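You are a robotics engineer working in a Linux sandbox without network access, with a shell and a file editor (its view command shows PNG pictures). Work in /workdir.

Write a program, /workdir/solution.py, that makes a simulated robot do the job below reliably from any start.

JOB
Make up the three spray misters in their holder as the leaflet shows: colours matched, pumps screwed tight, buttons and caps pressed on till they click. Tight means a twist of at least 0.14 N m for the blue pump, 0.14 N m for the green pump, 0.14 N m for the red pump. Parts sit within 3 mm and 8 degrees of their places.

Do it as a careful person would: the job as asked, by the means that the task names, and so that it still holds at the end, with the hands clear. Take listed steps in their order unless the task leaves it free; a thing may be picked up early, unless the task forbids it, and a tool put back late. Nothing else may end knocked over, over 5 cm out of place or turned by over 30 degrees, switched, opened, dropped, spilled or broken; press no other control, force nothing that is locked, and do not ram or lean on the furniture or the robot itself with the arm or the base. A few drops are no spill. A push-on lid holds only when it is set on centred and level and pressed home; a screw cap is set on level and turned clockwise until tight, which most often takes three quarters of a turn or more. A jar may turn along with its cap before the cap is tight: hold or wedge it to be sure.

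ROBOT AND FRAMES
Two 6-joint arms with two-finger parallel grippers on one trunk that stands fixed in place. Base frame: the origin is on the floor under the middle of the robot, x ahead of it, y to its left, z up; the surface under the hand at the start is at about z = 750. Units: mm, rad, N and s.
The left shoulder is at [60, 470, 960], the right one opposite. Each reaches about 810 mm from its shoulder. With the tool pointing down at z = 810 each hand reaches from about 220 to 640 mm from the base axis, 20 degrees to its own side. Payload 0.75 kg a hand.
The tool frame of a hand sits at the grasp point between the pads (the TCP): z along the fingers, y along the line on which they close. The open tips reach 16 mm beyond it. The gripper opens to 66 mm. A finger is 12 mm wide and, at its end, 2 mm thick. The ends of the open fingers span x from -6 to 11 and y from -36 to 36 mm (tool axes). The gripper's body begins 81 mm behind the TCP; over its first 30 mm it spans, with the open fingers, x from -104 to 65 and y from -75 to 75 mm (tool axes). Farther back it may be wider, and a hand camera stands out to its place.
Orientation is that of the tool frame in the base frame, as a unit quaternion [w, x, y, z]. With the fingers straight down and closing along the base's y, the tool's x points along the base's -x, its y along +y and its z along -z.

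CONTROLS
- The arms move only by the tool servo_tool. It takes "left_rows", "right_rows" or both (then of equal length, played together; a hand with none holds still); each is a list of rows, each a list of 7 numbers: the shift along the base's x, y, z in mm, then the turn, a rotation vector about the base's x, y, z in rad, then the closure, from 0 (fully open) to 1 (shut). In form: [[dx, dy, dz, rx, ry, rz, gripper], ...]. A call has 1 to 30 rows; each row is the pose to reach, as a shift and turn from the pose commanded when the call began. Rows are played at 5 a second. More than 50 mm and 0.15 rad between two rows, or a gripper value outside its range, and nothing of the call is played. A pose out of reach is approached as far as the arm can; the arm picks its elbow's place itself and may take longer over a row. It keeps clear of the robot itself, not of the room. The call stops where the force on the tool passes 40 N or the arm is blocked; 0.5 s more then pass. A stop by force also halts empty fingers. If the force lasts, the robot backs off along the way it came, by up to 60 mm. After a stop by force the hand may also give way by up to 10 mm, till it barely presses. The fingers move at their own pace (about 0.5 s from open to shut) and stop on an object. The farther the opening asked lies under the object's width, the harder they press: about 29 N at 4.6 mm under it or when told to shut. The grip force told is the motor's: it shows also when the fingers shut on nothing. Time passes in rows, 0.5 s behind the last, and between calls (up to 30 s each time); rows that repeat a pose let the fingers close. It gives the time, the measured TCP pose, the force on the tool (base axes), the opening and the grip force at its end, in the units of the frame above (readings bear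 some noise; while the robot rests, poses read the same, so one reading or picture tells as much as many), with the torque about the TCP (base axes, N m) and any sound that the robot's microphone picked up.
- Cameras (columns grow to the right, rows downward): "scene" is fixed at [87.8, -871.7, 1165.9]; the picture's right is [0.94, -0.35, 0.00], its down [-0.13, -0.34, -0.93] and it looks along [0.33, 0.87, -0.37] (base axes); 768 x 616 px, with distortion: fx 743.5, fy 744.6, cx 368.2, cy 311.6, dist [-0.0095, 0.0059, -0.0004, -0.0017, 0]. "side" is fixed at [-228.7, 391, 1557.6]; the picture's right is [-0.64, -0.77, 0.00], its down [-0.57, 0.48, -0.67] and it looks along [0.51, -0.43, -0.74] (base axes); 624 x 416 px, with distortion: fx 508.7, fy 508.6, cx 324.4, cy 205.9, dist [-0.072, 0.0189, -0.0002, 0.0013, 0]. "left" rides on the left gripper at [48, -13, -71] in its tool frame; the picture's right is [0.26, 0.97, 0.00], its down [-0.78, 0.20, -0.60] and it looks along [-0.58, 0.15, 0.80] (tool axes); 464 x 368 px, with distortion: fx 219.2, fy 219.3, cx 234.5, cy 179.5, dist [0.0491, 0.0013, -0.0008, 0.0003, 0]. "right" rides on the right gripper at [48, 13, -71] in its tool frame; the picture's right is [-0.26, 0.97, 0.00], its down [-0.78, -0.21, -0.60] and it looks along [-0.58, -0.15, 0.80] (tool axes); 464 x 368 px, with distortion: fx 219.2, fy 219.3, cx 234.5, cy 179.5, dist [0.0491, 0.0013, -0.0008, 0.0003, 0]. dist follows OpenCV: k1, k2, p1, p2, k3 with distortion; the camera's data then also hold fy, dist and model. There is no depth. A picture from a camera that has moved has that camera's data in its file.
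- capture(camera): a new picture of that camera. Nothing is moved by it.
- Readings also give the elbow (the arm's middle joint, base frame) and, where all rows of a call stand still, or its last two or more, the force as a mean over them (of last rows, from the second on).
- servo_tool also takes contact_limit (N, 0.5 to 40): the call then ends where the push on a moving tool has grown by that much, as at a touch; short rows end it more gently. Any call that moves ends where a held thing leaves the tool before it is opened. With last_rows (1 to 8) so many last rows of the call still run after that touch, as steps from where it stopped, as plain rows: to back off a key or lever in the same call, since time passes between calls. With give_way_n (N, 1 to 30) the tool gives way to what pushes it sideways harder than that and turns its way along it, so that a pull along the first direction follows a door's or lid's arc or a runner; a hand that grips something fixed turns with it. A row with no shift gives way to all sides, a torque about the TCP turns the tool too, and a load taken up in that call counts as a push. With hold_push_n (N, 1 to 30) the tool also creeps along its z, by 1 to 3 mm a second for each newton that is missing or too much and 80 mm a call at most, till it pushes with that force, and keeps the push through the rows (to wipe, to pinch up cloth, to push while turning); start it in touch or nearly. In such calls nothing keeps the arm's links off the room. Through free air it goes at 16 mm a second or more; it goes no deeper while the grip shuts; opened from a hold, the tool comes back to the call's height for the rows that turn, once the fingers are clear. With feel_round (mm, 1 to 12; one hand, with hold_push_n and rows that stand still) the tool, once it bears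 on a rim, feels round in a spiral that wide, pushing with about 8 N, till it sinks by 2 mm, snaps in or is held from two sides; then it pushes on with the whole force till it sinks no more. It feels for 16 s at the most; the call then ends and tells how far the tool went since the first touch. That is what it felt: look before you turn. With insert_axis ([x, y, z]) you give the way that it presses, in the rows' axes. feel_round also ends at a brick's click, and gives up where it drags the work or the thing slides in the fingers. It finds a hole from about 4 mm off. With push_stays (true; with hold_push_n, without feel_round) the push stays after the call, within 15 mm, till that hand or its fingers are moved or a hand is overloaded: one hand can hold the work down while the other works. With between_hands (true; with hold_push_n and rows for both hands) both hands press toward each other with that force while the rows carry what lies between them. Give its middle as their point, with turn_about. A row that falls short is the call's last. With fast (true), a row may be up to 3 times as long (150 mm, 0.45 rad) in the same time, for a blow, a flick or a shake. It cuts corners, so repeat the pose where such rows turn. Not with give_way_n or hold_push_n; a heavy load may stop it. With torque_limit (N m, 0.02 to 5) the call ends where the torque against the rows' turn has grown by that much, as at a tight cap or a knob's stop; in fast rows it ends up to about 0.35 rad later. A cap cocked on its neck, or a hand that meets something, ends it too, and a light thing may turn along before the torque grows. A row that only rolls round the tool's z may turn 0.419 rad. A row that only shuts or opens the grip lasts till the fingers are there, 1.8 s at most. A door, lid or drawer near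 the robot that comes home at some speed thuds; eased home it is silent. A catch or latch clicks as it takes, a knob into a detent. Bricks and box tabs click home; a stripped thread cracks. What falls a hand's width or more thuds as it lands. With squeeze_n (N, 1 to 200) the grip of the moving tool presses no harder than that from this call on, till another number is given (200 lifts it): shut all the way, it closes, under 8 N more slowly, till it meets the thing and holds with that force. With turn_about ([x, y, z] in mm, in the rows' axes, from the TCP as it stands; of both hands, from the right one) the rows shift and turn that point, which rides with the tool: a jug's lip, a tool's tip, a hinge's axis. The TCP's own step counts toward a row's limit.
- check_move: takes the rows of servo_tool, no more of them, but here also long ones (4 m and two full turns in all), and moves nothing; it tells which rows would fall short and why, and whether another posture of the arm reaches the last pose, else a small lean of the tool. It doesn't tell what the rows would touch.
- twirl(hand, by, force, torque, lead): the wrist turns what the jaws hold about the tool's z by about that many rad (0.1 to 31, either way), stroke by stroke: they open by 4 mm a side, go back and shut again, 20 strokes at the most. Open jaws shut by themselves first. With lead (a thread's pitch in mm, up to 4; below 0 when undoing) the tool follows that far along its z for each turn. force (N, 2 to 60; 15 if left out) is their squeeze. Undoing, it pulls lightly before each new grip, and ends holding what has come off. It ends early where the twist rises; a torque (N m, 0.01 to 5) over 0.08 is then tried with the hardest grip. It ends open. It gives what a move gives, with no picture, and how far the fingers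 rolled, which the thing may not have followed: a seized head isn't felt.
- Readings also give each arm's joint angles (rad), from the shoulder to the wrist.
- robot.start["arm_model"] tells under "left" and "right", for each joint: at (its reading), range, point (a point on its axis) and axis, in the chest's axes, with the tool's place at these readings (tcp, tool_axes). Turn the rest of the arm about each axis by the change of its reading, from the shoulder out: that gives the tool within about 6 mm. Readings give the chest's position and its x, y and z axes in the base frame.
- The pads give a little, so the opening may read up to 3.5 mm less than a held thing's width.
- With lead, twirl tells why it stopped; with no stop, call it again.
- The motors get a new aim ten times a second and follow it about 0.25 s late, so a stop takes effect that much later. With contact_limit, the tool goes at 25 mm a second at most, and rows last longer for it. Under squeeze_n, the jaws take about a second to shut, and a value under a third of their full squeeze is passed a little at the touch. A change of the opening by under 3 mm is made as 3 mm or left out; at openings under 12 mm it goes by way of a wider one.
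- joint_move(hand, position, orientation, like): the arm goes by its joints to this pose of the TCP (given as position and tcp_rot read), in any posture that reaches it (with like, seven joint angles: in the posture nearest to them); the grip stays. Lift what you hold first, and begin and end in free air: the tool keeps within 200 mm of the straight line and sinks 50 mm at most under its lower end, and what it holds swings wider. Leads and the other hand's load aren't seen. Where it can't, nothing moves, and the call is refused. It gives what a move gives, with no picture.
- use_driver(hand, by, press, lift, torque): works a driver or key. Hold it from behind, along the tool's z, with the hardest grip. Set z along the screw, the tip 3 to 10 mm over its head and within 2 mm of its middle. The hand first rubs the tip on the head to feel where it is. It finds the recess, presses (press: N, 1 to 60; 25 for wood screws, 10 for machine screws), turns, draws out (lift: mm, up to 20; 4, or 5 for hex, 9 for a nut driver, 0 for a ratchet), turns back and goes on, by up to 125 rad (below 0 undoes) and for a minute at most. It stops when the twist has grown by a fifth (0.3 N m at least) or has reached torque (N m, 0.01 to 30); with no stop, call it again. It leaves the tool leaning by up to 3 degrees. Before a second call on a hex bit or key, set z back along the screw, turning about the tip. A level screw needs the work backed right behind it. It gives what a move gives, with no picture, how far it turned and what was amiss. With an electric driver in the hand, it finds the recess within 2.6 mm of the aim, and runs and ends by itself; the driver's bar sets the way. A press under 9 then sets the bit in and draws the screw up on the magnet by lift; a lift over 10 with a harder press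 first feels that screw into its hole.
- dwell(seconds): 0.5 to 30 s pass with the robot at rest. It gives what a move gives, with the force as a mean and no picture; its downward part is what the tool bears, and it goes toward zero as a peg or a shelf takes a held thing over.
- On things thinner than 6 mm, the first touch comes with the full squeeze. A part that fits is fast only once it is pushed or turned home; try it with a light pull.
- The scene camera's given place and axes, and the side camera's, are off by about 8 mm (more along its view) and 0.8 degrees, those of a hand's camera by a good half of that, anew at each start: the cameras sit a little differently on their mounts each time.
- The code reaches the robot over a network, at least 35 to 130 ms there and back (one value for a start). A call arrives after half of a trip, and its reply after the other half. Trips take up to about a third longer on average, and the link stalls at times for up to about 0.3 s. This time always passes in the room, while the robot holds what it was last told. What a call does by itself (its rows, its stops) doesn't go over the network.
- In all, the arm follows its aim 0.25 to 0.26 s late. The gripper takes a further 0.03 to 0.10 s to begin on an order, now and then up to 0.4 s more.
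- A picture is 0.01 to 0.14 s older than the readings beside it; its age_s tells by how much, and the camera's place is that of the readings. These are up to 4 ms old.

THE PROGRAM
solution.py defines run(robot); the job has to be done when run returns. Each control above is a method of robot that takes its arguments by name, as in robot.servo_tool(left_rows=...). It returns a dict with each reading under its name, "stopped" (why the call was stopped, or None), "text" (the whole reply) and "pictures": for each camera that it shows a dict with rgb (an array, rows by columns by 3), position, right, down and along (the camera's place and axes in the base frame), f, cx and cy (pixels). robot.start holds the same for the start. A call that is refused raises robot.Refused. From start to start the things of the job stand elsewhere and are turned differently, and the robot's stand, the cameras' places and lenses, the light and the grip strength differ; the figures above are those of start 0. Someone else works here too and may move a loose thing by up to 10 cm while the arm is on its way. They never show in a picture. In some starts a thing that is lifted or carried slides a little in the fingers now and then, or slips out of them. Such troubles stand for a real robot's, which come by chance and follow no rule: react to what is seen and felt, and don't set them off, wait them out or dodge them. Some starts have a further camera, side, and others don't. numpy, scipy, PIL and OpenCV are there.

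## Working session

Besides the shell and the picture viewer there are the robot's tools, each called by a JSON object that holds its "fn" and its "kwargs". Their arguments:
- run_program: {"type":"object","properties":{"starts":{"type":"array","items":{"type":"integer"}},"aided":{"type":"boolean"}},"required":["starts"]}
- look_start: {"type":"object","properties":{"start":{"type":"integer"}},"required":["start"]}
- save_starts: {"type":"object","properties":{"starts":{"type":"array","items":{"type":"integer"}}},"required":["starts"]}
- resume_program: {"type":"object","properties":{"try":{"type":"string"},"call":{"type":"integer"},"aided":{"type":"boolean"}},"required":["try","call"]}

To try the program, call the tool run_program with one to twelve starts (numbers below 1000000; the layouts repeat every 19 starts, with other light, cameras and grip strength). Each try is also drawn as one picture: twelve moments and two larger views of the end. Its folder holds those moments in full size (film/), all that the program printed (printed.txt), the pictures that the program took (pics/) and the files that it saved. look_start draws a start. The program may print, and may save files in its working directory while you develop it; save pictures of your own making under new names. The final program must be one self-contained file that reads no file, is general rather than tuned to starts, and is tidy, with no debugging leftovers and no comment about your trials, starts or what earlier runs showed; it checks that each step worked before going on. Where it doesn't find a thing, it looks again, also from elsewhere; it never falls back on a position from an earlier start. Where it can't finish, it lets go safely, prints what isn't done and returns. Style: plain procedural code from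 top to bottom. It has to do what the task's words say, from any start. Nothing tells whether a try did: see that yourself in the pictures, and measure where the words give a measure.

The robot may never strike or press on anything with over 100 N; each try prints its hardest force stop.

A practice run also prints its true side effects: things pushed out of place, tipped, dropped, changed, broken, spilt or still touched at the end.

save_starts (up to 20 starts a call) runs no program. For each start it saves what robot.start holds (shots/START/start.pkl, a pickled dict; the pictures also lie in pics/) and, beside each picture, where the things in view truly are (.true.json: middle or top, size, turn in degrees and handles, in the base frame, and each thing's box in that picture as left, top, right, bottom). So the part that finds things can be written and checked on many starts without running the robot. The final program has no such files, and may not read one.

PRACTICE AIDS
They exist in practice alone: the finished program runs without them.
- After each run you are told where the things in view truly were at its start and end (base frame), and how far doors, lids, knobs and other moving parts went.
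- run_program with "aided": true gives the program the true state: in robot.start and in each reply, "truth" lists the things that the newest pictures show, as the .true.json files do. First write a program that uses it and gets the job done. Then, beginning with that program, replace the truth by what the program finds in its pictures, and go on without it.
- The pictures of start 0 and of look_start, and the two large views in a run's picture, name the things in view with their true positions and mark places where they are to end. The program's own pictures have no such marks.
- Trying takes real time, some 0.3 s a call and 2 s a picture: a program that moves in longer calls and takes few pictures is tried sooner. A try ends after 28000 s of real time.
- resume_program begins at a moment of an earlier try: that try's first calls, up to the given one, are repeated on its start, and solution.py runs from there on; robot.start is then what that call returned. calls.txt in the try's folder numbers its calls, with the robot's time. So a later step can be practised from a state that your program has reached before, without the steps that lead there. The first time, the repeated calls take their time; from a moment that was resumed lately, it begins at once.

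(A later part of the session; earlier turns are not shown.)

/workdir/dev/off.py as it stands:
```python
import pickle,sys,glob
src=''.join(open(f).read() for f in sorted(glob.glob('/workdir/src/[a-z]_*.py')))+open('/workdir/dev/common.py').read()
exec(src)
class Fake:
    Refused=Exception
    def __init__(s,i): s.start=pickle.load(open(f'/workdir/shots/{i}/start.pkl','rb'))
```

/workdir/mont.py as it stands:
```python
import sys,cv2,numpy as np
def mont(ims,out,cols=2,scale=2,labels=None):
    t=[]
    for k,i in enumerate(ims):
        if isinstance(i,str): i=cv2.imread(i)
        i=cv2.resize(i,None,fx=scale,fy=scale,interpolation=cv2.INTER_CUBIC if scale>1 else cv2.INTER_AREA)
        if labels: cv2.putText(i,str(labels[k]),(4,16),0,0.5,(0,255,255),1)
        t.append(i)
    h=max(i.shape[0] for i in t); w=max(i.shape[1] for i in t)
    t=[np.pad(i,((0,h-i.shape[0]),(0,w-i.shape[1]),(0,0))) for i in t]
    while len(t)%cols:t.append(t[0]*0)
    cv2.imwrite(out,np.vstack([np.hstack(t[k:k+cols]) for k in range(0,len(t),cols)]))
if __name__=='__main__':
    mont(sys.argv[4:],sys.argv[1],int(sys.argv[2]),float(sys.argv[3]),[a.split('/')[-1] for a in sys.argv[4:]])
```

```bash
cd /workdir; cat src/h_holder.py src/i_job.py
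```

```text
# ---------------------------------------------------------------- sliding the holder

# A place of the holder is its x, y and turn. The search for a way keeps one place in each cell of a grid round the present one.
PLACE_STEP, PLACE_SPAN = np.array([10., 10., .1]), np.array([24, 18, 16])
# How far from its middle the table's friction acts on the holder, and how thick the shut fingers are.
FRICTION_ARM, FINGERS = 110., 8.
# The wrist of a pushing hand stays bent by this much.
LEAST_WRIST = .28
# How a pushing hand may lean: its tilt, and the turn of that tilt from the way into the holder.
PUSHING_LEANS = np.radians([(8, 0), (14, 0), (20, 0), (26, 0), (18, 45), (18, -45), (26, 60), (26, -60)])


def holder_place(world):
    T = place_of(world.holder)
    return np.array([*T[:2, 3], heading(T[:3, 0])])


def shift_of(place):
    return pose([*place[:2], 0], rot(place[2] * UP))


def size_of(shift):
    return np.linalg.norm([*shift[:2], FRICTION_ARM * wrapped(shift[2])])


def free_table(world):
    """How far each point of the grid is from anything that lies on the table, and between which x the table is free.

    The robot's beam throws a shadow on the table's front, and the leaflet stands behind the holder's first place.
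    """
    shades = np.sort(np.nan_to_num(world.shades, nan=-1.), 0)
    count, x = (shades >= 0).sum(0), GRID[..., 0]
    shade = np.take_along_axis(shades, (len(shades) - 1 - count // 3)[None], 0)[0]
    beside = (np.abs(apply(inv(shift_of(world.home)), GRID)[..., :2]) - np.divide(HOLDER_SIZE[:2], 2)).max(-1)
    edge = min(np.percentile(x[(cv2.blur(shade, (3, 1))[:, 40:-40] > 128).argmax(0), 0], 30), x[beside < 0].min() + 10)
    back = x[beside < 12].max()
    free = (shade > 128) | (beside < 10) | (beside < 18) & (count < 3) | (x < max(edge + 10, BEAM_FRONT + 60))
    free = (cv2.morphologyEx(free.astype(np.uint8), cv2.MORPH_CLOSE, np.ones((5, 5), np.uint8)) > 0) & (x > BEAM_FRONT + 5) & (x < back)
    outside, inside = (5 * cv2.distanceTransform(cells.astype(np.uint8), cv2.DIST_L2, 5) for cells in (free, ~free))
    return outside - inside, edge, back


def spread_out(places, points):
    """Points of the holder's frame on the table, for each of many places."""
    c, s = np.cos(places[:, 2:]), np.sin(places[:, 2:])
    return np.stack([places[:, :1] + c * points[:, 0] - s * points[:, 1], places[:, 1:2] + s * points[:, 0] + c * points[:, 1]], -1)


def gaps_at(room, points):
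    return map_coordinates(room, np.moveaxis(points - GRID[0, 0, :2], -1, 0) / 5, order=1, mode='nearest')


def pockets_at(places):
    return spread_out(places, np.array([(x, POCKET_Y) for x in POCKET_X.values()]))


def off_home(world, places):
    """How far each place is from where the holder stood, and how much it is turned."""
    off = places - world.home
    return np.hypot(off[..., 0], off[..., 1]), np.abs(wrapped(off[..., 2]))


def cost_for_work(world, places):
    """How awkward the work and the way back are with the holder at each place. Past the most that a hand reaches it may fail."""
    spans = {hand.name: np.linalg.norm(pockets_at(places) - hand.shoulder[:2], axis=-1) for hand in world.hands}
    bottler, topper = (spans[nearest_hand(world, world.trays[kind]).name] for kind in ('bottle', 'pump'))
    limits = [(np.minimum(*spans.values()).max(1), 535, 560, 2.5), (topper.max(1), 580, 645, 1.), (bottler.min(1), 590, 640, 1.5)]
    shift, turn = off_home(world, places)
    cost = 2 * np.maximum(BEAM_FRONT + 120 - places[:, 0], 0) + .4 * np.maximum(shift - 30, 0) + 120 * np.maximum(turn - .3, 0)
    return cost + sum(weight * np.maximum(span - easy, 0) + np.clip(15 * (span - most + 8), 0, 200) for span, easy, most, weight in limits)


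def cost_off_home(world, places):
    shift, turn = off_home(world, places)
    return 2 * np.maximum(shift - 20, 0) + 2 * FRICTION_ARM * np.maximum(turn - .17, 0)


def nudges(start, touch, way, **more):
    """A short and a long move of the fingers in the holder's frame, with the holder's places halfway and after."""
    places = [np.zeros(3)]
    for _ in range(10):
        lever = rot(places[-1][2] * UP) @ touch
        turn = np.cross(lever, way) / (FRICTION_ARM ** 2 + lever @ lever)
        places.append(places[-1] + 5 * (way - np.cross(turn, lever) + turn))
    for count in 4, 10:
        yield Record(ends=np.array([start, touch + 5 * count * way]), passes=np.array([places[count // 2], places[count]]), **more)


def pulls(world):
    """The ways to pull the holder by an empty pocket."""
    filled = [t.T[0, 3] for t in known(world, 'bottle') if t.parent is world.holder]
    for x in POCKET_X.values():
        for angle in ANY_TURN if all(abs(x - other) > 30 for other in filled) else []:
            way, start = rot(angle * UP)[:, 0], np.array([x, POCKET_Y, 0])
            touch = start + way * ((np.divide(POCKET_SIZE, 2) - FINGERS) / np.maximum(np.abs(way[:2]), 1e-6)).min()
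            yield from nudges(start, touch, way, plan=plan_pull, wrist=np.zeros(3), spans=(0, 700), least_x=0)


def pushes():
    """The ways to push the holder by a side."""
    for angle in ANY_TURN[::6]:
        inward, along = rot(angle * UP)[:, :2].T
        depth, width = np.abs([inward, along]) @ HOLDER_SIZE / 2
        for offset in (-140, -100, -50, 0, 50, 100, 140) if width > depth else (-32, 0, 32):
            touch = offset * along - (depth + FINGERS) * inward
            for slant in -.4, 0., .4:
                yield from nudges(touch - 10 * inward, touch, rot(slant * UP) @ inward, plan=plan_push, wrist=-65 * inward, spans=(235, 565), least_x=240)


def plan_pull(world, option):
    """A hand that can make this pull, and its two poses; or None."""
    points = apply(place_of(world.holder), option.ends + (HOLDER_SIZE[2] - 9) * UP)
    hand = nearest_hand(world, points.mean(0))
    for tilt in np.radians([0, 10, 20, 30]):
        for swivel in 0., .5, -.5, 1., -1.:
            poses = [hand_pose(point, heading(points[0] - hand.shoulder) + swivel, tilt) for point in points]
            if len(list(usable(world, hand, poses, 50., 0., [world.holder], .3))) == 2:
                return hand, poses
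    return None


def plan_push(world, option):
    """A hand that can make this push, and its two poses, leaning and turned so that they keep best clear of the misters; or None."""
    holder, outline, ways = place_of(world.holder), gripper_points(0.), []
    points = apply(holder, option.ends + (HOLDER_SIZE[2] - 9) * UP)
    undone = holder @ inv(shift_of(option.passes[1])) @ inv(holder)
    for tilt, swivel in PUSHING_LEANS:
        for roll in ANY_TURN:
            poses = [hand_pose(point, heading(holder[:3, :3] @ -option.wrist) + swivel, tilt) @ pose(PAD, rot(roll * UP)) @ pose(-PAD) for point in points]
            ways.append((min(clearance(world, apply(T, outline), [world.holder]) for T in (pose([-8, 0, -8]) @ poses[0], undone @ poses[1])), poses))
    load = [t for t in world.things if root_of(t) is world.holder]
    for room, poses in sorted(ways, key=lambda way: -way[0]):
        for hand in sorted(world.hands, key=lambda hand: np.linalg.norm(points[0] - hand.shoulder)) if room > 10 else []:
            if len(list(usable(world, hand, poses, 170., 0., load, .3))) == 2 and min(joints_for(hand, T)[4] for T in poses) > LEAST_WRIST:
                D('ROOM', round(room))
                return hand, poses
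    return None


def risk_map(world, places, room, edge):
    """How near the holder comes at each place to what lies on the table, and to the table's edge."""
    rim = np.vstack(rectangle(np.zeros(3), HOLDER_SIZE[:2], 1, GREY, 12.))[:, :2]
    near = [(np.maximum(15 - gaps_at(room, spread_out(some, rim)), 0) ** 2).sum(1) / 100 for some in np.array_split(places, 60)]
    return (np.concatenate(near) + np.maximum(edge + 40 - places[:, 0], 0) / 3).reshape(2 * PLACE_SPAN + 1)


def effort_of(world, option, places, room, back):
    """What it takes to make a move from each place; no end of effort where the hand has no room or no reach."""
    fingers, wrists = spread_out(places, option.ends), spread_out(places, option.ends + option.wrist)
    spans = np.array([np.linalg.norm(wrists - hand.shoulder[:2], axis=-1) for hand in world.hands])
    span = np.where(spans.min(2) < option.spans[0], np.inf, spans.max(2)).min(0)
    blocked = (span > option.spans[1]) | ((gaps_at(room, fingers) < 3) | (fingers[..., 0] < option.least_x) | (wrists[..., 0] > back - 30)).any(1)
    return np.where(blocked, np.inf, 5 + .03 * np.linalg.norm(option.ends[1] - option.ends[0]) + .1 * np.maximum(span - 590, 0))


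def plan_moves(world, options, cost):
    """The first moves of the ways to a better place that keep clear of what lies on the table, the best first, with their gains."""
    def risk_at(spots):
        return map_coordinates(risks, ((spots - corner) / PLACE_STEP).T, order=1, cval=1e3)

    def staying(spots):
        return cost(world, spots) + 3 * np.maximum(edge + 45 - pockets_at(spots)[..., 0].min(1), 0)

    corner, (room, edge, back) = holder_place(world) - PLACE_SPAN * PLACE_STEP, free_table(world)
    places = corner + np.indices(2 * PLACE_SPAN + 1).reshape(3, -1).T * PLACE_STEP
    risks, fresh = risk_map(world, places, room, edge), np.array([len(places) // 2])
    efforts, firsts, totals = np.full(len(places), np.inf), np.full(len(places), -1), np.full(len(options), np.inf)
    efforts[fresh], present = 0., staying(places[fresh])[0]
    while len(fresh):
        before, starts, first = efforts.copy(), places[fresh], firsts[fresh]
        allowed = risk_at(starts) + 4
        for number, option in enumerate(options):
            halfway, after = np.dstack([spread_out(starts, option.passes), starts[:, 2:] + option.passes[:, 2]]).swapaxes(0, 1)
            passed = np.array([risk_at(halfway), risk_at(after)])
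            effort = before[fresh] + effort_of(world, option, starts, room, back) + 2 * passed.sum(0)
            cells = np.ravel_multi_index(np.round((after - corner) / PLACE_STEP).astype(int).T, risks.shape, mode='clip')
            better = (passed.max(0) < allowed) & (effort < efforts[cells] - 1)
            cells = cells[better]
            efforts[cells], places[cells], firsts[cells] = effort[better], after[better], np.where(first < 0, number, first)[better]
        fresh = np.flatnonzero(efforts < before)
        np.minimum.at(totals, firsts[fresh], efforts[fresh] + staying(places[fresh]) + 3 * np.minimum(risk_at(places[fresh]), 30))
        fresh = fresh[efforts[fresh] < min(present, totals.min() + 15)]
    return [(present - totals[number], options[number]) for number in np.argsort(totals)]


def slide(world, hand, poses, passed):
    """Sets the shut fingers to the holder, draws them along and looks where it has got to."""
    holder = world.holder
    poses = inv(place_of(holder)) @ poses

    def goal():
        return place_of(holder) @ poses[0]

    view = view_from(world, hand, raised(goal(), 70))
    if not seen(holder):
        return find_holder(world, view)
    hand.closure = 1.
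    if lower(world, hand, goal, PAD, looks=[35], watch=[holder], longest=12.) > 5:
        raise Setback('something is in the way of the hand')
    D('HOOKED', holder_place(world) * [1, 1, 57.3], 'by', passed * [1, 1, 57.3], true_of('holder', np.zeros(3)))
    A, B = place_of(holder) @ poses
    haul(world, hand, A, B)
    reset(world, holder, holder.T @ shift_of(passed), [8., 8., 0, 0, 0, .08], None)
    move(world, hand, nudged(place_of(hand), -6 * unit(between(A, B))), 6.)
    move(world, hand, raised(place_of(hand), 35), 12.)
    view = view_from(world, *next(search_poses(world, [holder.T[:3, 3]])))
    spot_holder(world, view)
    find_holder(world, view)
    D('HOLDER', holder_place(world) * [1, 1, 57.3], holder.support, true_of('holder', np.zeros(3)))


def shift_holder(world, options, cost, least_gain):
    """Slides the holder till no better place is worth the while or it gets no further. A move that leaves it standing is not tried again."""
    costs = []
    while len(costs) < 16 and (len(costs) < 6 or min(costs[-4:]) < min(costs[:-4]) - 5):
        ranked = [option for gain, option in plan_moves(world, options, cost) if gain > (8 if costs else least_gain)]
        option, plan = next(((option, plan) for option in ranked[:24] if (plan := option.plan(world, option))), (None, None))
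        if plan is None:
            break
        before = holder_place(world)
        D('DRAG', plan[0].name, option.ends[:, :2].ravel(), [o is option for o in ranked].index(True), cost(world, before[None]))
        slide(world, *plan, option.passes[1])
        costs.append(cost(world, holder_place(world)[None])[0])
        if size_of(holder_place(world) - before) < size_of(option.passes[1]) / 4:
            options = [other for other in options if np.linalg.norm(other.ends[1] - option.ends[1]) > 35]
    world.settled = holder_place(world)


def fetch_holder(world):
    """Slides the holder to where the hands work well, if it stands awkwardly; by its pockets as long as one is empty."""
    shift_holder(world, list(pulls(world)) or list(pushes()), cost_for_work, 30)


def return_holder(world):
    """Pushes a holder that was drawn away back to where it stood."""
    shift_holder(world, list(pushes()), cost_off_home, 22)
    shift, turn = off_home(world, holder_place(world))
    if shift > 45 or turn > np.radians(27):
        print('Not done: the holder is not back where it stood.')
# ---------------------------------------------------------------- the job

STEPS = ('bottle', 'ring', 'tube', 'pump', 'button', 'cap')


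def off_seat(world, part, colour):
    """How far a part lies to the side of this seat and above it."""
    shift = apply(inv(seat_place(world, part.kind, colour)), place_of(part)[:3, 3])
    return np.hypot(*shift[:2]), shift[2]


def carry(world, part, colour, tilts):
    plan = plan_grip(world, part, colour, tilts)
    if plan is not None:
        D('plan', nm(part), colour, plan[0].name, np.degrees(plan[1:]))
        pick(world, plan[0], part, *plan[1:])
        put(world, plan[0], colour)
    return plan is not None


def bring(world, part, colour):
    """Takes a part to its seat. A far seat is reached by way of a free nearer one, from which the other hand takes over."""
    if carry(world, part, colour, (0, 8, 16)):
        return
    if part.kind in ('bottle', 'ring') and part.parent is None:
        for other in COLOURS:
            if other != colour and (part.kind, other) not in world.fitted and carry(world, part, other, (0, 8, 16)):
                break
    if not carry(world, part, colour, (0, 8, 16, 22, 28, 34, 40)):
        raise Setback('it is out of reach')


def check_seated(world, part, colour):
    """Looks at a part till it has been seen on its seat."""
    poses = search_poses(world, [grip_point(part)])
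    for _ in range(3):
        if not seen(part):
            view_from(world, *next(poses))
    if not seen(part):
        lose_track(world, part, 'it is not to be seen on its seat')
    aside, above = off_seat(world, part, colour)
    D('SEATED', nm(part), round(aside, 1), round(above, 1), true_of(part.kind, place_of(part)[:3, 3]))
    if not is_seated(world, part, colour):
        raise Setback('it sits askew')


def is_seated(world, part, colour):
    aside, above = off_seat(world, part, colour)
    return aside < 3 and above < (8. if part.kind == 'pump' else 4.) and (part.clicked or part.kind not in ('button', 'cap'))


def look_on_seats(world, kind, colour):
    """A part that was lost over a free seat may have dropped onto it."""
    for other in COLOURS:
        parent, local = seat_of(world, kind, other)
        spot = seat_place(world, kind, other)[:3, 3]
        if (kind, other) not in world.fitted and np.linalg.norm((spot - world.hint)[:2]) < 30:
            view = view_from(world, *next(search_poses(world, [spot])))
            for height in 0., 5., ENTRY[kind] if kind != 'tube' else 16.:
                part = new_thing(world, kind, colour if kind in COLOURED else None, raised(local, height), [.7, .7, 2.5, .03, .03, .03], parent)
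                observe(world, view, part)
                if seen(part):
                    return
                forget(world, part)


def fit(world, kind, colour):
    hand = next((hand for hand in world.hands if hand.held is not None), None)
    if hand is not None:
        part = hand.held
        put(world, hand, colour)
    else:
        if world.hint is not None:
            look_on_seats(world, kind, colour)
        if size_of(holder_place(world) - world.settled) > 15:
            fetch_holder(world)
        done = [id(t) for t in world.fitted.values()]
        begun = [t for t in known(world, kind, colour if kind in COLOURED else None) if t.parent is not None and id(t) not in done]
        part = begun[0] if begun else loose_part(world, kind, colour)
        if not is_seated(world, part, colour):
            bring(world, part, colour)
    check_seated(world, part, colour)
    if kind == 'pump':
        screw_tight(world, part)
    parent, local = seat_of(world, kind, colour)
    if kind == 'bottle':
        stand_upright(world, part, SEAT[kind])
    else:
        reset(world, part, local, [.3, .3, .5, .005, .005, 0], parent)
    world.fitted[kind, colour], world.hint, part.fast = part, None, kind in ('pump', 'button', 'cap')


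def check_misters(world):
    """Looks over the finished misters; a bottle or cap that is not seen on its seat no longer counts as fitted."""
    for part in world.things:
        part.support = None
    for colour in COLOURS:
        for kind in 'bottle', 'cap':
            part = world.fitted.pop((kind, colour))
            check_seated(world, part, colour)
            world.fitted[kind, colour] = part


def back_off(world):
    for hand in world.hands:
        if not hand.parked:
            if hand.held is None:
                set_fingers(world, hand, min(OPEN, hand.gap + 12))
            move(world, hand, raised(place_of(hand), max(0, min(50, 1000 - place_of(hand)[2, 3]))), 10.)


def persist(world, name, action, *arguments):
    """Tries a step till it works, backing off after each setback."""
    for world.attempt in range(7):
        try:
            if world.attempt:
                back_off(world)
            return action(world, *arguments)
        except (Setback, world.robot.Refused) as setback:
            print(f'{name}: {setback}')
            D('SETBACK', name, setback)
    raise Setback(f'gave up at the {name}')


def take_stock(world):
    left, right = world.hands
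    survey(world, right, 'pump', ['tube', 'button', 'cap'])
    survey(world, left, 'ring', ['bottle'])
    if not known(world, 'holder'):
        raise Setback('the holder is not to be seen')
    add_rack(world)
    world.holder = known(world, 'holder')[0]
    world.home = holder_place(world)


def new_world(robot):
    world = Record(robot=robot, reply=robot.start, cov=np.zeros((0, 0)), things=[], spare=[], shades=[], trays={}, fitted={},
                   home=None, holder=None, hint=None, clicks=0, attempt=0, chance=np.random.default_rng(0))
    world.hands = [new_hand(world, name) for name in ('left', 'right')]
    return world


def work(world):
    if world.holder is None:
        persist(world, 'survey', take_stock)
        checkpoint(world, 'survey')
    persist(world, 'holder', fetch_holder)
    for kind in STEPS:
        source = nearest_hand(world, world.trays[kind])
        for colour in sorted(COLOURS, key=lambda c: -np.linalg.norm(seat_place(world, 'bottle', c)[:3, 3] - source.shoulder)):
            if (kind, colour) not in world.fitted:
                checkpoint(world, f'{kind}{colour}')
                persist(world, f'{COLOURS[colour]} {kind}', fit, kind, colour)
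    checkpoint(world, 'return')
    try:
        persist(world, 'holder', return_holder)
    finally:
        check_misters(world)


def run(robot):
    world = new_world(robot)
    try:
        work(world)
    except Setback as setback:
        print(setback)
    for hand in world.hands:
        try:
            if hand.held is not None:
                put_back(world, hand)
            hand.closure = 0.
            park(world, hand)
        except (Setback, robot.Refused) as setback:
            print(f'{hand.name} hand: {setback}')
    missing = [f'{COLOURS[colour]} {kind}' for kind in STEPS for colour in COLOURS if (kind, colour) not in world.fitted]
    print('Not done: ' + ', '.join(missing) if missing else 'The three misters are made up.')
```

```bash
cd /workdir; cat src/e_move.py src/f_survey.py
```

```text
# ---------------------------------------------------------------- moving the arms

SAFE_HEIGHT = 945.


def solve_joints(hand, T, q, model=true_chain):
    for _ in range(25):
        now, J = model(hand, q)
        change = np.linalg.solve(J[:, :6].T @ J[:, :6] + 1e-6 * np.eye(6), J[:, :6].T @ between(now, T))
        q = q + change * min(1, .4 / max(np.abs(change).max(), 1e-9))
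        if np.abs(change).max() < 2e-5:
            return q
    return None


def joints_for(hand, T, margin=.1):
    """The readings at which the tool truly has pose T, or None where that is out of reach or near a joint's end."""
    def bearings(tool):
        arm = heading(apply(tool, WRIST) - hand.shoulder)
        return np.array([arm, wrapped(heading(tool[:3, 1]) - np.pi / 2 - arm)])

    q = np.array([0, .6, 1.2, 0, 1.2, 0])
    q[[0, 5]] = hand.at[[0, 5]] + np.sign(hand.axes[[0, 5], 2]) * (bearings(T) - bearings(hand.tool))
    q = solve_joints(hand, T, q) if np.linalg.norm(apply(T, WRIST) - hand.shoulder) < hand.span + 25 else None
    if q is None or (q < hand.range[:, 0] + margin * np.array([1, 1, 1.1, 1, 1, 1])).any() \
            or (q > hand.range[:, 1] - margin * np.array([1, .4, 1, 1, 1, 1])).any():
        return None
    return q


def within_reach(hand, T):
    """T, drawn level toward the shoulder as far as needed."""
    inward = unit((hand.shoulder - apply(T, WRIST)) * [1, 1, 0])
    for distance in np.arange(0, 400, 6.):
        near = nudged(T, np.r_[distance * inward, 0, 0, 0])
        if joints_for(hand, near) is not None:
            return near
    return place_of(hand)


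def listen(world, reply):
    world.clicks += bool(re.search(r'heard:.*(snap|click)', reply['text']))
    return reply


def after_call(world, reply):
    world.reply = listen(world, reply)
    for hand in world.hands:
        take_readings(world, hand, reply)
    return reply


def play_of(hand, q):
    """How far friction lets each joint stay behind its command."""
    return np.array([.003, 2.7e-5 * abs(chain(hand, q)[1][2, 1]), .003, .002, .003, .002])


def check_hold(world, hand):
    part = hand.held
    if part is not None and hand.gap < GRIP_WIDTH[part.kind] - 7:
        hand.held = None
        lose_track(world, part, 'it has left the fingers', place_of(hand) @ part.T)


def lose_track(world, part, why, last=None):
    world.hint = (place_of(part) if last is None else last)[:3, 3]
    forget(world, part)
    raise Setback(why)


def line(A, B, shift=25., turn=.2):
    step = between(A, B)
    count = int(max(np.linalg.norm(step[:3]) / shift, np.linalg.norm(step[3:]) / turn)) + 1
    return [nudged(A, step * k / count) for k in range(1, count + 1)]


def bent(hand, T):
    """The command T, drawn in where it would stretch the arm."""
    arm = apply(T, WRIST) - hand.shoulder
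    share = np.sqrt(max(hand.span ** 2 - arm[2] ** 2, 0)) / np.hypot(*arm[:2])
    return nudged(T, np.r_[arm[:2] * min(0, share - 1), 0, 0, 0, 0])


def send(world, hand, poses, **options):
    """Commands these poses, one a row, with more rows where two lie far apart."""
    hand.parked = False
    poses = [bent(hand, T) for T in poses]
    poses = [T for A, B in zip([hand.sent] + poses, poses) for T in line(A, B, 48., .145)]
    for first in range(0, len(poses), 30):
        batch = poses[first:first + 30]
        rows = np.round([[*between(hand.sent, T), hand.closure] for T in batch], 5).tolist()
        reply = after_call(world, world.robot.servo_tool(**{hand.name + '_rows': rows}, **options))
        short = 'out of reach' in reply['text']
        hand.sent = chain(hand, hand.q)[0] if reply['stopped'] or short else batch[-1]
        if short and not reply['stopped']:
            position, orientation, like = (reply[f'{hand.name}_{key}'] for key in ('position', 'tcp_rot', 'joint angles'))
            after_call(world, world.robot.joint_move(hand=hand.name, position=position, orientation=orientation, like=like))
        check_hold(world, hand)
        if reply['stopped'] or short:
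            raise Setback(reply['stopped'] or 'the arm has fallen short')


def lag_of(hand):
    aim = solve_joints(hand, hand.sent, hand.q, chain)
    return np.zeros(6) if aim is None else aim - hand.q


def follow(world, hand, path):
    """Runs through joint readings, each joint commanded beyond its aim by the lag it has when it moves that way."""
    before, last, lag, way = hand.q, hand.q, lag_of(hand), np.zeros(6)
    poses = []
    for q in path:
        moves = np.abs(q - last) > 1e-3
        way, last = np.where(moves, np.sign(q - last), way), np.where(moves, q, last)
        lag = np.where(moves, hand.sag + way * play_of(hand, q), lag)
        poses.append(chain(hand, np.clip(q + lag, hand.range[:, 0] + .01, hand.range[:, 1] - .005))[0])
    send(world, hand, poses + poses[-1:])
    lag, play = lag_of(hand), play_of(hand, hand.q)
    hand.sag += .6 * np.where(np.abs(hand.q - before) > .02, np.clip(lag - way * play - hand.sag, -.015, .015), 0)
    hand.way = way[0] or hand.way


def paced(hand, corners, speed):
    """Rows along straight lines in joint space, starting and ending gently."""
    corners = np.array([hand.q, *(corners or [hand.q])])
    fine = np.vstack([np.linspace(a, b, 3 + int(np.abs(b - a).max() / .08))[:-1] for a, b in zip(corners, corners[1:])] + [corners[-1]])
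    poses = [chain(hand, q)[0] for q in fine]
    steps = np.array([between(a, b) for a, b in zip(poses, poses[1:])])
    along = np.r_[0, np.cumsum(np.maximum(np.linalg.norm(steps[:, :3], axis=1) / speed, np.linalg.norm(steps[:, 3:], axis=1) / .11))]
    marks = [0.]
    while marks[-1] < along[-1] - 1e-9:
        marks.append(min(along[-1], marks[-1] + min(1, .4 + .5 * marks[-1], .25 + .45 * (along[-1] - marks[-1]))))
    return np.transpose([np.interp(marks[1:] or [0.], along, joint) for joint in fine.T])


def joints_along(hand, poses):
    return [joints_for(hand, T if joints_for(hand, T, .05) is not None else within_reach(hand, T), .05) for T in poses]


def move(world, hand, T, speed=20.):
    """Goes straight to T."""
    corners = [q for q in joints_along(hand, line(place_of(hand), T)) if q is not None]
    follow(world, hand, paced(hand, corners, speed))


def limited(v, most):
    return v * min(1, most / max(np.linalg.norm(v), 1e-9))


def step(world, hand, miss, rise, turn, lever):
    """One short shift up or down that also works off a level miss. While the lifting joints keep their way, they obey closely."""
    outward = apply(place_of(hand), PAD) - hand.shoulder
    across = unit(np.cross(hand.axes[0], outward))
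    miss, turn = limited(miss * [1, 1, 0], 15), limited(turn, .08)
    aside = miss @ across
    along = miss - aside * across
    shift = along * (.45 if np.linalg.norm(along) < 1 else .75) + rise * UP - np.cross(turn, lever)
    if abs(aside) > .35:
        slack = 0 if np.sign(aside) == hand.way else .003 * np.hypot(*outward[:2])
        hand.way = np.sign(aside)
        shift += (.8 * aside + hand.way * slack) * across
    send(world, hand, [nudged(hand.sent, np.r_[shift, turn])] * 2)


def haul(world, hand, A, B):
    """Goes from A to B against a steady drag: the command keeps its lead and adds to it. At the end the lead is let off.

    The hand bears a little upward, so that it does not tip an overhanging corner down against the table's edge.
    """
    way = between(A, B)
    length = np.linalg.norm(way[:3])
    for _ in range(16):
        gone_by = between(A, place_of(hand))[:3]
        done, force = gone_by @ way[:3] / length, np.linalg.norm(hand.force)
        ahead = min(length, done + (10 if force < 18 else 5))
        rise = min(gone_by[2] + np.clip(2.5 + hand.force[2] / 2, 0, 6), 6)
        aim = joints_for(hand, raised(nudged(A, way * ahead / length), rise), 0.)
        D('   haul', round(done, 1), between(A, place_of(hand)) * [1, 1, 1, 57, 57, 57], hand.force, between(chain(hand, hand.q)[0], hand.sent)[:3])
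        if done > length - 5 or aim is None or force > 28 or gone_by[2] > 12:
            break
        try:
            send(world, hand, [chain(hand, aim + lag_of(hand))[0]] * 2)
        except (Setback, world.robot.Refused):
            break
    send(world, hand, line(hand.sent, chain(hand, hand.q + hand.sag)[0], 12.))


def travel(world, hand, T):
    """Goes to T over the top of everything on the table, once the other hand is out of the way."""
    for other in world.hands:
        if other is not hand and not other.parked:
            park(world, other)
    fly(world, hand, T)


def fly(world, hand, T):
    here, hand.rub = place_of(hand), 9.
    hang = 16. if hand.held is None else np.linalg.norm(hand.held.T[:3, 3])
    height = (SAFE_HEIGHT if hang < 60 else SAFE_HEIGHT - 45) + hang
    high_here, high_there = (raised(A, max(0, height - A[2, 3])) for A in (here, T))
    poses = line(here, high_here) + [high_there] + line(high_there, T)
    follow(world, hand, paced(hand, [q for q in joints_along(hand, poses) if q is not None], 36.))


def park(world, hand):
    fly(world, hand, hand_pose([280, hand.shoulder[1] * .95, 1030], 0.))
    hand.parked = True


def set_fingers(world, hand, gap, squeeze=200.):
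    hand.closure = float(np.clip(1 - gap / OPEN, 0, 1))
    send(world, hand, [hand.sent] * (3 if squeeze == 200 else 7), squeeze_n=squeeze)


# ---------------------------------------------------------------- surveying and searching

COLOURED = ('bottle', 'ring', 'pump')
# Where a hand looks from: x, y toward its own side, azimuth, tilt.
OUTLOOKS = [(300, 130, -.6, 0), (300, 370, 0, 0), (440, 420, .3, -.2), (440, 200, -.5, -.2), (380, 40, -1., .15)]
GRID = np.stack(np.broadcast_arrays(*np.mgrid[100:720:5., -450:450:5.], TABLE), -1)


def known(world, kind, colour=None):
    return [t for t in world.things if t.kind == kind and colour in (None, t.colour)]


def near_any(point, spots):
    return any(np.linalg.norm((point - spot)[:2]) < 190 for spot in spots)


def add_found(world, view, kind, colour, spread, spots=None):
    """Takes the new things of a kind that this view shows near these spots into the filter."""
    for support, colour, T in candidates(world, view, kind, colour):
        taken = any(t.kind == kind and (kind == 'holder' or colour is not None and t.colour == colour)
                    or t.kind in DRUMS and np.linalg.norm((place_of(t) - T)[:2, 3]) < 18 for t in world.things)
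        if not taken and (spots is None or near_any(T[:3, 3], spots)):
            thing = new_thing(world, kind, colour, T, spread)
            observe(world, view, thing)
            if not seen(thing) or sum(np.linalg.norm((place_of(t) - thing.T)[:2, 3]) < 13 for t in known(world, kind)) > 1:
                forget(world, thing)


def find_missing(world, view, kinds, spots=None):
    for kind in kinds:
        for colour in COLOURS if kind in ('ring', 'pump') else [None]:
            if len(known(world, kind, colour)) < (1 if kind == 'holder' or colour is not None else 3):
                add_found(world, view, kind, colour, ON_TRAY * ([1, 1, 0, 0, 0, 1] if kind == 'holder' else 1), spots)


def forget_ghosts(world, misses):
    """Forgets the loose things that were missed that often, and those that are known twice."""
    for thing in sorted(world.things, key=lambda t: t.hits):
        twins = [t for t in known(world, thing.kind) if np.linalg.norm(place_of(t)[:3, 3] - place_of(thing)[:3, 3]) < 13]
        if thing.parent is None and thing is not world.holder and (thing.misses >= misses(thing) or len(twins) > 1):
            forget(world, thing)


def outlook_poses(hand):
    side = np.sign(hand.shoulder[1])
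    return [hand_pose([x, side * y, 1020], side * azimuth, tilt) for x, y, azimuth, tilt in OUTLOOKS]


def table_shades(world, view):
    """The brightness of the table's level at each point of the grid that this view shows."""
    camera = camera_of(view.hand)
    at = pixels(view.hand.lens, apply(inv(camera), GRID))
    unseen = sample(view.blind, at) > 0
    for thing in known(world, 'holder'):
        back = inv(place_of(thing))
        unseen |= hidden(solids('holder')[0], apply(back, camera[:3, 3]), apply(back, GRID.reshape(-1, 3)), 3.).reshape(unseen.shape)
    return np.where(unseen, np.nan, sample(view.image, at)[..., GREY])


def survey(world, hand, marker, kinds):
    """Looks over the table from this hand's side; that also tells how its camera sits and how its readings err.

    The markers, which are easy to see, show where the tray with the other kinds is.
    """
    shots = []
    for T in outlook_poses(hand):
        travel(world, hand, nudged(T, np.r_[world.chance.uniform(-15, 15, 2) * world.attempt, 0, 0, 0, 0]))
        shots.append((world.reply, take_picture(world, hand)))
    fit_mount(hand, [view.rgb for _, view in shots])
    spots = None
    for wanted in [marker], [marker] + kinds:
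        for reply, view in shots:
            take_readings(world, hand, reply)
            view.blind = blind_spots(hand)
            study(world, view)
            find_missing(world, view, ['holder'])
            find_missing(world, view, wanted, spots)
            forget_ghosts(world, lambda thing: max(thing.hits, 1))
            if spots is not None:
                world.shades.append(table_shades(world, view))
        if not known(world, marker):
            raise Setback(f'no {marker} is to be seen')
        spots = [np.median([place_of(t)[:3, 3] for t in known(world, marker)], 0)]
        forget_ghosts(world, lambda thing: 0 if thing.kind == marker and not near_any(thing.T[:3, 3], spots) else 9)
    world.trays.update({kind: spots[0] for kind in wanted})


def add_rack(world):
    places = [place_of(tube)[:3, 3] for tube in known(world, 'tube')]
    if len(places) > 1:
        a, b = max(((a, b) for a in places for b in places), key=lambda ends: np.linalg.norm(ends[0] - ends[1]))
        new_thing(world, 'rack', None, pose([*(a + b)[:2] / 2, TRAY], rot(heading(b - a) * UP)), np.zeros(6))


def nearest_hand(world, point):
    return min(world.hands, key=lambda hand: np.linalg.norm((point - hand.shoulder)[:2]))


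def search_poses(world, spots):
    """Poses to look from: round each of these spots, then all over the table."""
    for spot in spots:
        hand = nearest_hand(world, spot)
        for turn in 0., .9, -.9:
            azimuth = heading(spot - hand.shoulder) + turn
            yield hand, hand_pose([spot[0] - 40 * np.cos(azimuth), spot[1] - 40 * np.sin(azimuth), SAFE_HEIGHT + 10], azimuth)
    for hand in world.hands:
        for T in outlook_poses(hand):
            yield hand, T


def view_from(world, hand, T):
    hand.closure = 0. if hand.held is None else hand.closure
    travel(world, hand, T)
    return look(world, hand)


def loose_part(world, kind, colour):
    """A part that is still to be fitted, seen from two places. It is looked for where it was last, on its tray, then all over."""
    colour, tray = colour if kind in COLOURED else None, world.trays[kind]
    spots = [world.hint] * (world.hint is not None) + [tray + [dx, 0, 0] for dx in ((60, 0) if kind in ('bottle', 'tube') else (-50, 30))]
    poses = search_poses(world, spots)
    while True:
        forget_ghosts(world, lambda thing: 1 if thing.kind == kind else 2)
        parts = [t for t in known(world, kind, colour) if t.parent is None and t.hits > 1]
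        if parts:
            return max(parts, key=lambda t: t.hits)
        hand, T = next(poses, (None, None))
        if hand is None:
            raise Setback('it is not to be found')
        add_found(world, view_from(world, hand, T), kind, colour, ON_TRAY * [1, 1, 3.5, 1, 1, 1], spots[:-2] + [tray])


def spot_holder(world, view):
    """Looks for the holder all over this picture; what stands in it goes along."""
    holder = world.holder
    others, world.things = world.things, [t for t in world.things if root_of(t) is not holder]
    found = candidates(world, view, 'holder', None)
    world.things = others
    if found:
        reset(world, holder, found[0][2], ON_TRAY * [.3, .3, 0, 0, 0, .4], None)
        study(world, view)
    return bool(found) and seen(holder)


def find_holder(world, view):
    """Finds the holder anew where this view does not show it as expected."""
    poses = search_poses(world, [place_of(world.holder)[:3, 3]])
    while not (seen(world.holder) or spot_holder(world, view)):
        hand, T = next(poses, (None, None))
        if hand is None:
            raise Setback('the holder is not to be found')
        view = view_from(world, hand, T)
```

```bash
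cd /workdir; ls runs | tail -14; grep -n "SETBACK\|HOLDER\|HOOKED\|DRAG" runs/042_start127/log.txt | tail -40; cat dev/pics.py; cat dev/replay.py
```

```text
040_start108
041_start108
042_start114
042_start115
042_start116
042_start117
042_start118
042_start122
042_start124
042_start125
042_start126
042_start127
042_start129
042_start131
152:[179] HOOKED [ 305.    -3.2 -116.6] by [-50.    1.    0.5] ([303.0, -4.0, 767.0], -116.0, 0, [750.0, 784.0])
166:[195] HOLDER [ 326.2   35.7 -116.8] 0.9932432432432432 ([324.0, 33.0, 767.0], -116.0, 0, [750.0, 784.0])
167:[195] DRAG left [  0.    5.   26.8 -21.8] 0 [344.2]
182:[210] HOOKED [ 326.1   35.7 -116.7] by [ 14.2 -14.1  -0.3] ([324.0, 33.0, 767.0], -116.0, 0, [750.0, 784.0])
192:[222] HOLDER [ 309.4   33.5 -116.8] 1.0 ([308.0, 31.0, 767.0], -117.0, 0, [750.0, 784.0])
193:[222] DRAG right [100.    5.  132.3  61. ] 0 [341.1]
207:[237] HOOKED [ 309.5   33.6 -116.9] by [29.2 26.   9.4] ([308.0, 31.0, 767.0], -117.0, 0, [750.0, 784.0])
218:[250] HOLDER [ 323.2    1.2 -110.1] 0.9763313609467456 ([322.0, 1.0, 767.0], -110.0, 0, [750.0, 784.0])
219:[250] DRAG left [-100.     5.   -82.7   35. ] 0 [169.8]
233:[265] HOOKED [ 323.7    1.7 -109.9] by [ 8.2  9.4 -4.9] ([322.0, 1.0, 767.0], -110.0, 0, [750.0, 784.0])
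240:[275] HOLDER [ 332.    -5.4 -113.8] 0.978978978978979 ([330.0, -5.0, 767.0], -113.0, 0, [750.0, 784.0])
1301:[1412] DRAG right [173.   -0.  116.9 -19.5] 0 [312.5]
1314:[1425] HOOKED [ 332.1   -5.3 -113.6] by [-45.5  -4.9  -5.1] ([331.0, -5.0, 767.0], -113.0, 0, [750.0, 784.0])
1324:[1438] HOLDER [ 338.    26.4 -116.2] 0.9766355140186916 ([338.0, 25.0, 767.0], -116.0, 1, [749.0, 786.0])
1326:[1438] DRAG right [173.  -0. 113.  -0.] 0 [271.]
1340:[1453] HOOKED [ 338.7   26.8 -116.3] by [-50.   0.   0.] ([338.0, 25.0, 767.0], -116.0, 1, [749.0, 786.0])
1351:[1467] HOLDER [ 361.9   69.4 -116.5] 0.96875 ([359.0, 69.0, 767.0], -116.0, 0, [750.0, 784.0])
1353:[1467] DRAG left [ 50.  -68.   30.5 -11.9] 0 [196.4]
1366:[1480] HOOKED [ 361.7   69.5 -116.5] by [-23.5  42.3   4.1] ([359.0, 69.0, 767.0], -116.0, 0, [750.0, 784.0])
1382:[1498] HOLDER [ 387.1   63.4 -113. ] 0.9057377049180327 ([385.0, 62.0, 767.0], -113.0, 0, [750.0, 784.0])
1384:[1498] DRAG right [100.  -68.   80.5 -11.9] 0 [148.9]
1396:[1512] HOOKED [ 387.2   63.7 -113.1] by [-27.   30.8   8.5] ([385.0, 62.0, 767.0], -113.0, 0, [750.0, 784.0])
1412:[1532] HOLDER [ 416.7   62.2 -105.1] 0.8952380952380953 ([414.0, 60.0, 767.0], -105.0, 0, [750.0, 784.0])
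1414:[1532] DRAG left [ 50.  -68.   30.5 -11.9] 0 [96.6]
1427:[1545] HOOKED [ 416.8   62.2 -105.1] by [-23.5  42.3   4.1] ([414.0, 60.0, 767.0], -105.0, 0, [750.0, 784.0])
1439:[1559] HOLDER [453.8  57.9 -97.5] 0.883248730964467 ([450.0, 55.0, 767.0], -98.0, 0, [750.0, 784.0])
1441:[1559] DRAG right [173.  -32.  116.9 -51.5] 0 [50.1]
1447:[1566] SETBACK holder it has been moved
1449:[1568] DRAG right [173.  -32.  116.9 -51.5] 0 [50.2]
1455:[1574] SETBACK holder it has been moved
1457:[1576] DRAG right [173.  -32.  116.9 -51.5] 0 [50.3]
1463:[1582] SETBACK holder it has been moved
1465:[1584] DRAG right [173.  -32.  116.9 -51.5] 0 [50.2]
1471:[1590] SETBACK holder it has been moved
1473:[1592] DRAG right [173.  -32.  116.9 -51.5] 0 [50.2]
1479:[1598] SETBACK holder it has been moved
1481:[1600] DRAG right [173.  -32.  116.9 -51.5] 0 [50.4]
1487:[1606] SETBACK holder it has been moved
1489:[1608] DRAG right [173.  -32.  116.9 -51.5] 0 [50.4]
1495:[1614] SETBACK holder it has been moved
import sys,glob,cv2,numpy as np
sys.path.insert(0,'/workdir')
from mont import mont
d='runs/'+sys.argv[1]; caps=[int(l.split()[0]) for l in open(d+'/calls.txt') if 'capture' in l]
files=sorted(f for f in glob.glob(d+'/pics/*.png') if not f.split('/')[-1].startswith('000'))
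files.sort(key=lambda f:int(f.split('/')[-1].split('_')[0]))
assert len(files)==len(caps),(len(files),len(caps))
x0,y0,x1,y1,s,cols=map(float,sys.argv[2].split(','))
ims=[]
for n in sys.argv[3:]:
    im=cv2.imread(files[caps.index(int(n))])[int(y0):int(y1),int(x0):int(x1)]
    ims.append((255*(im/255)**.8).astype('uint8'))
mont(ims,'v/m.png',int(cols),s,sys.argv[3:])
exec(open('/workdir/dev/off.py').read())
import json, os
def pics_of(run):
    fs = [f for f in glob.glob(run + '/pics/*.png') if not os.path.basename(f).startswith('000')]
    caps = [int(l.split()[0]) for l in open(run + '/calls.txt') if l.split()[3].startswith('capture')]
    fs.sort(key=lambda f: int(os.path.basename(f).split('_')[0]))
    assert len(fs) == len(caps), (len(fs), len(caps))
    return dict(zip(caps, fs))
def view_of(w, f, gap=None):
    hand = w.hands['right' in os.path.basename(f)]
    j = json.load(open(f[:-4] + '.json'))
    cam = pose(j['position'], Rotation.from_matrix(np.transpose([j['right'], j['down'], j['along']])).as_matrix())
    l = hand.lens
    nominal = inv(hand.tool) @ pose(l['position'], Rotation.from_matrix(np.transpose([l['right'], l['down'], l['along']])).as_matrix())
    T = cam @ inv(nominal)
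    q = joints_for(hand, T, -.2)
    if q is None: q = joints_for(hand, within_reach(hand, T), -.2)
    q = solve_joints(hand, T, q if q is not None else hand.q, chain)
    if q is None: return None
    hand.q = q
    if gap: hand.gap = gap
    rgb = cv2.imread(f)[..., ::-1].copy()
    return Record(hand=hand, rgb=rgb, image=channels(rgb), blind=blind_spots(hand))
def checkpoints(run):
    return sorted(((pickle.load(open(f, 'rb'))[1], f) for f in glob.glob(run + '/ck_*.pkl')))
```

```bash
cd /workdir; grep -n "PIVOT" runs/04[0-2]_*/log.txt | cut -c1-200; cat dev/common.py
```

```text
runs/042_start117/log.txt:1199:[1338] PIVOT but 0.6666666666666666 0.708278024488034 [ 0.8  0.2 -1.6  0.2  3.4 -0.1]
runs/042_start118/log.txt:938:[1050] PIVOT but 0.6 0.739753607668978 [ -6.2  -0.    0.6  -0.3 -25.3  -0.6]
runs/042_start118/log.txt:949:[1060] PIVOT but 0.5 0.5623893823094013 [ 3.  -0.3 -5.8 -0.1  5.3  0. ]
runs/042_start118/log.txt:983:[1100] PIVOT but 0.26666666666666666 0.5483515538997987 [ 0.4 -0.2 -1.8 -0.1 -4.1  0.6]
runs/042_start118/log.txt:989:[1105] PIVOT but 0.5 0.526696171416238 [ 3.8  0.2  8.6  0.3 20.3  0.2]
runs/042_start118/log.txt:1126:[1265] PIVOT but 0.6875 0.7182522203923062 [ -5.2  -0.   -2.3   0.2 -27.4   0.4]
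runs/042_start118/log.txt:1174:[1324] PIVOT but 0.6428571428571429 0.7228824326424897 [ -2.    0.1  -2.3   1.1 -16.7   1.8]
runs/042_start118/log.txt:1304:[1477] PIVOT but 0.6923076923076923 0.718809656645046 [ -5.3   0.1  -2.1   0.7 -29.1   1.7]
runs/042_start118/log.txt:1463:[1664] PIVOT but 0.6666666666666666 0.6871681469282042 [ -2.9  -0.1  -1.1   0.5 -17.6   0.8]
runs/042_start118/log.txt:1518:[1728] PIVOT but 0.5384615384615384 0.643374178334188 [-0.3  0.   3.8  0.1 -3.1  0. ]
runs/042_start118/log.txt:1521:[1732] PIVOT but 0.6 0.6476401224401703 [ 3.3  0.3 -3.7  0.4 15.3 -0.6]
runs/042_start124/log.txt:198:[259] PIVOT botB 0.5555555555555555 0.901072252374091 [-0.9 -0.3  1.8  0.1 -0.8  0.5]
runs/042_start124/log.txt:210:[272] PIVOT botB 0.5822416302765647 0.6086098035411185 [ 1.   0.2  0.  -0.1  0.5  0.4]
runs/042_start126/log.txt:1047:[1181] PIVOT but 0.6428571428571429 0.8719131918332108 [ 0.1  0.   0.4  0.3  6.1 -0.3]
# ---- dev harness
import pickle, sys, time, os, traceback
np.set_printoptions(precision=1, suppress=True, linewidth=220)
DEV = Record(cap=2900, at=-9, bias=None, n=0, pics=0, log=None, truth=None, draw=False, steps=False, drag=False, tcp=None, tcp0=None, replies=[])
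def D(*a):
    print(f'[{DEV.n}]', *a, file=DEV.log, flush=True)
class Proxy:
    def __init__(s, r): s.r = r; s.start = r.start; s.Refused = r.Refused
    def __getattr__(s, k):
        def f(**kw):
            DEV.n += 1
            if DEV.n > DEV.cap: raise RuntimeError('too many calls')
            o = getattr(s.r, k)(**kw)
            DEV.replies.append((DEV.n, k, {a: b for a, b in o.items() if a != 'pictures'}))
            if o.get('stopped'): D('STOPPED', k, o['stopped'], '|', ' '.join(l for l in o['text'].split('\n') if ': [' not in l and 'finger_gap' not in l and 'gripper_force' not in l))
            elif 'reach' in o['text'] or 'short' in o['text']: D('TEXT', k, extra(o))
            elif 'sound' in o['text'] or 'heard' in o['text']: D('SOUND', [l for l in o['text'].split('\n') if 'sound' in l or 'heard' in l])
            if k == 'capture' and 'truth' in o:
                new = o['truth']['things'] if isinstance(o['truth'], dict) else o['truth']
                tcp = [np.array(o[h + '_position']) for h in ('left', 'right') if h + '_position' in o] or DEV.tcp
                for a, b in zip(DEV.truth or [], new):
                    A, B = np.array(a['centre']), np.array(b['centre'])
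                    free = min(np.linalg.norm(B - p) for p in tcp) > 75 or min(np.linalg.norm(A - p) for p in DEV.tcp0) > 75
                    if a['name'] == b['name'] and (np.linalg.norm(A - B) > 12 and free and not DEV.drag or abs(a['tilt'] - b['tilt']) > 12): D('TRUTH', a['name'], A, a['tilt'], '->', B, b['tilt'])
                DEV.truth, DEV.tcp0 = new, tcp
            if 'left_position' in o: DEV.tcp = [np.array(o[h + '_position']) for h in ('left', 'right')]
            return o
        return f
def nm(t): return t.kind[:3] + ('' if t.colour is None else 'RGB'[t.colour])
_look = look
def look(world, hand):
    v = _look(world, hand)
    near = sorted(world.things, key=lambda t: np.linalg.norm(grip_point(t) - place_of(hand)[:3, 3]) if t.kind in DRUMS else 90)
    D('look', hand.name[0], place_of(hand)[:3, 3], ' '.join(f'{nm(t)}:{t.support:.2f}' for t in near[:7] if t.support is not None),
      '' if hand.held is None else f'gap {hand.gap} held p={apply(hand.held.T, GRIP_HEIGHT[hand.held.kind] * UP)} ax={np.degrees(hand.held.T[:2, 2])}')
    if hand.held is not None and hand.held.kind != 'bottle' and DEV.truth:
        part = hand.held; T = place_of(hand); ax = np.array([np.cross(T[:3, 1], UP), T[:3, 1], UP]); P = place_of(part)
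        bs = [t for t in known(world, 'bottle') if np.linalg.norm(place_of(t)[:2, 3] - P[:2, 3]) < 15]
        a, b = true_of(part.kind, P[:3, 3]), true_of('bottle', P[:3, 3])
        if bs and a and b and np.linalg.norm(np.array(a[0][:2]) - b[0][:2]) < 20:
            mid = dict(ring=4.6, tube=57.5, pump=18.5, button=7.4, cap=14.8)[part.kind]
            DEV.bias, DEV.at = ax @ (apply(P, mid * UP) - apply(place_of(bs[0]), 60 * UP) - np.array(a[0]) + b[0]), DEV.n
            D('   bias', nm(part), DEV.bias, a[2], b[2])
    if DEV.draw: cv2.imwrite(f'o{DEV.n:04d}.jpg', overlay(world, v), [1, 80])
    return v
def checkpoint(world, name):
    r = world.robot; world.robot = None
    pickle.dump((world, DEV.n), open(f'ck_{name}.pkl', 'wb')); world.robot = r
    D('CHECKPOINT', name)
def restore(robot, path):
    world, DEV.n = pickle.load(open(path, 'rb')); world.robot = Proxy(robot)
    if hasattr(world, 'first_place'): world.home = world.first_place
    elif not hasattr(world, 'home'): world.home = None
    if world.home is None: world.home = world.first_place = holder_place(pickle.load(open(os.path.dirname(path) + '/ck_survey.pkl', 'rb'))[0])
    for t in world.things:
        if not hasattr(t, 'fast'): t.fast = t.kind in ('pump', 'button', 'cap') and any(t is f for f in world.fitted.values())
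    for h in world.hands:
        if not hasattr(h, 'span'): h.span, h.rub, h.range[2, 0] = 602.7, 0., .4
    return world
def fresh(robot): return _new_world(Proxy(robot))
def true_of(kind, near):
    c = [t for t in DEV.truth or [] if t['name'].endswith(kind)]
    if not c: return None
    t = min(c, key=lambda t: np.linalg.norm(np.array(t['centre'][:2]) - near[:2]))
    return t['centre'], t['yaw'], t['tilt'], t['foot_top_z']
_run = run; _new_world = new_world
def run(robot):
    global new_world
    DEV.log = open('log.txt', 'w'); t = time.time()
    new_world = lambda r: restore(robot, RESUME) if RESUME else _new_world(Proxy(robot))
    try: (main if 'main' in globals() else _run)(robot)
    except Exception: D(traceback.format_exc()); print(traceback.format_exc()[-600:])
    pickle.dump(DEV.replies, open('replies.pkl', 'wb')); pickle.dump(DEV.moves, open('moves.pkl', 'wb'))
    print('calls', DEV.n, 'real', round(time.time() - t))
RESUME = None
def overlay(w,v,s=2,things=None):
    im=cv2.resize((255*(v.rgb[:,:,::-1]/255)**.7).astype('uint8'),None,fx=s,fy=s,interpolation=cv2.INTER_CUBIC)
    for c in cv2.findContours((v.blind>0).astype('uint8'),cv2.RETR_LIST,cv2.CHAIN_APPROX_SIMPLE)[0]: cv2.polylines(im,[c*s],True,(200,100,0),1)
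    for t in things or w.things:
        if t.kind=='rack':continue
        T=place_of(t);E,sh=visible_edges(w,v,t.kind,t.colour,T,t)
        if len(E)==0:continue
        u,n,g=in_picture(v.hand.lens,inv(camera_of(v.hand))@T,E);off,cl=find_edges(v.image,u,n,E[:,9],2)
        for a,o,ww in zip(u,off,cl): cv2.circle(im,tuple(np.round((a+.5)*s-.5).astype(int).tolist()),1,(0,255,255) if ww>.25 and abs(o)<.9 else (255,0,255),-1)
        if t.support is not None: cv2.putText(im,f'{t.support:.2f}',tuple((u.max(0)*s).astype(int).tolist()),0,.4,(0,255,0),1)
    return im
def trace(world, hand, miss, drop, went, behind):
    out = unit((place_of(hand)[:3, 3] - hand.shoulder) * [1, 1, 0])
    D('   step', np.array([miss @ out, miss @ np.cross(UP, out), miss[2]]), f'drop {drop:.1f} went {went:.1f} behind {behind:.1f} F', hand.force)
def gate(world, hand, goal, parent):
    part = hand.held; T = place_of(hand); ax = np.array([np.cross(T[:3, 1], UP), T[:3, 1], UP])
    miss = ax @ (apply(goal(), part.T[:3, 3]) - place_of(part)[:3, 3])
    a, b = true_of(part.kind, place_of(part)[:3, 3]), true_of('bottle', place_of(parent)[:3, 3])
    if a is None or b is None or parent.kind != 'bottle' or np.linalg.norm(np.array(a[0][:2]) - b[0][:2]) > 20 or DEV.at < DEV.n - 6: return f'miss {miss}'
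    return f'miss {miss} bias {DEV.bias}'
def extra(o): return ' '.join(l for l in o['text'].split('\n') if ': [' not in l and 'finger_gap' not in l and 'gripper_force' not in l)
_fit_mount = fit_mount; _survey = survey
_take = take_picture
def survey(world, hand, *kinds):
    global take_picture
    rec = []
    def take_picture(w, h):
        v = _take(w, h); rec.append(({k: x for k, x in w.reply.items()}, v.rgb)); return v
    try: _survey(world, hand, *kinds)
    finally: take_picture = _take
    pickle.dump((world.robot.start, rec), open(f'survey_{hand.name}.pkl', 'wb'))
    D('FOUND', ' '.join(f'{nm(t)}{place_of(t)[:2, 3].round().astype(int).tolist()}{t.hits}/{t.misses}'.replace(' ', '') for t in world.things))

_drag = slide
def slide(*a):
    DEV.drag = True
    try: return _drag(*a)
    finally: DEV.drag = False
_send = send
DEV.moves = []
def send(world, hand, poses, **options):
    q0 = hand.q.copy(); c0 = hand.q + lag_of(hand)
    try: return _send(world, hand, poses, **options)
    finally:
        DEV.moves.append((DEV.n, hand.name, sys._getframe(1).f_code.co_name, len(poses), q0, c0, hand.q.copy(), hand.q + lag_of(hand), hand.force.copy(), hand.sag.copy(), hand.held and hand.held.kind))
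        if len(DEV.moves) % 50 == 0: pickle.dump(DEV.moves, open('moves.pkl', 'wb'))
```

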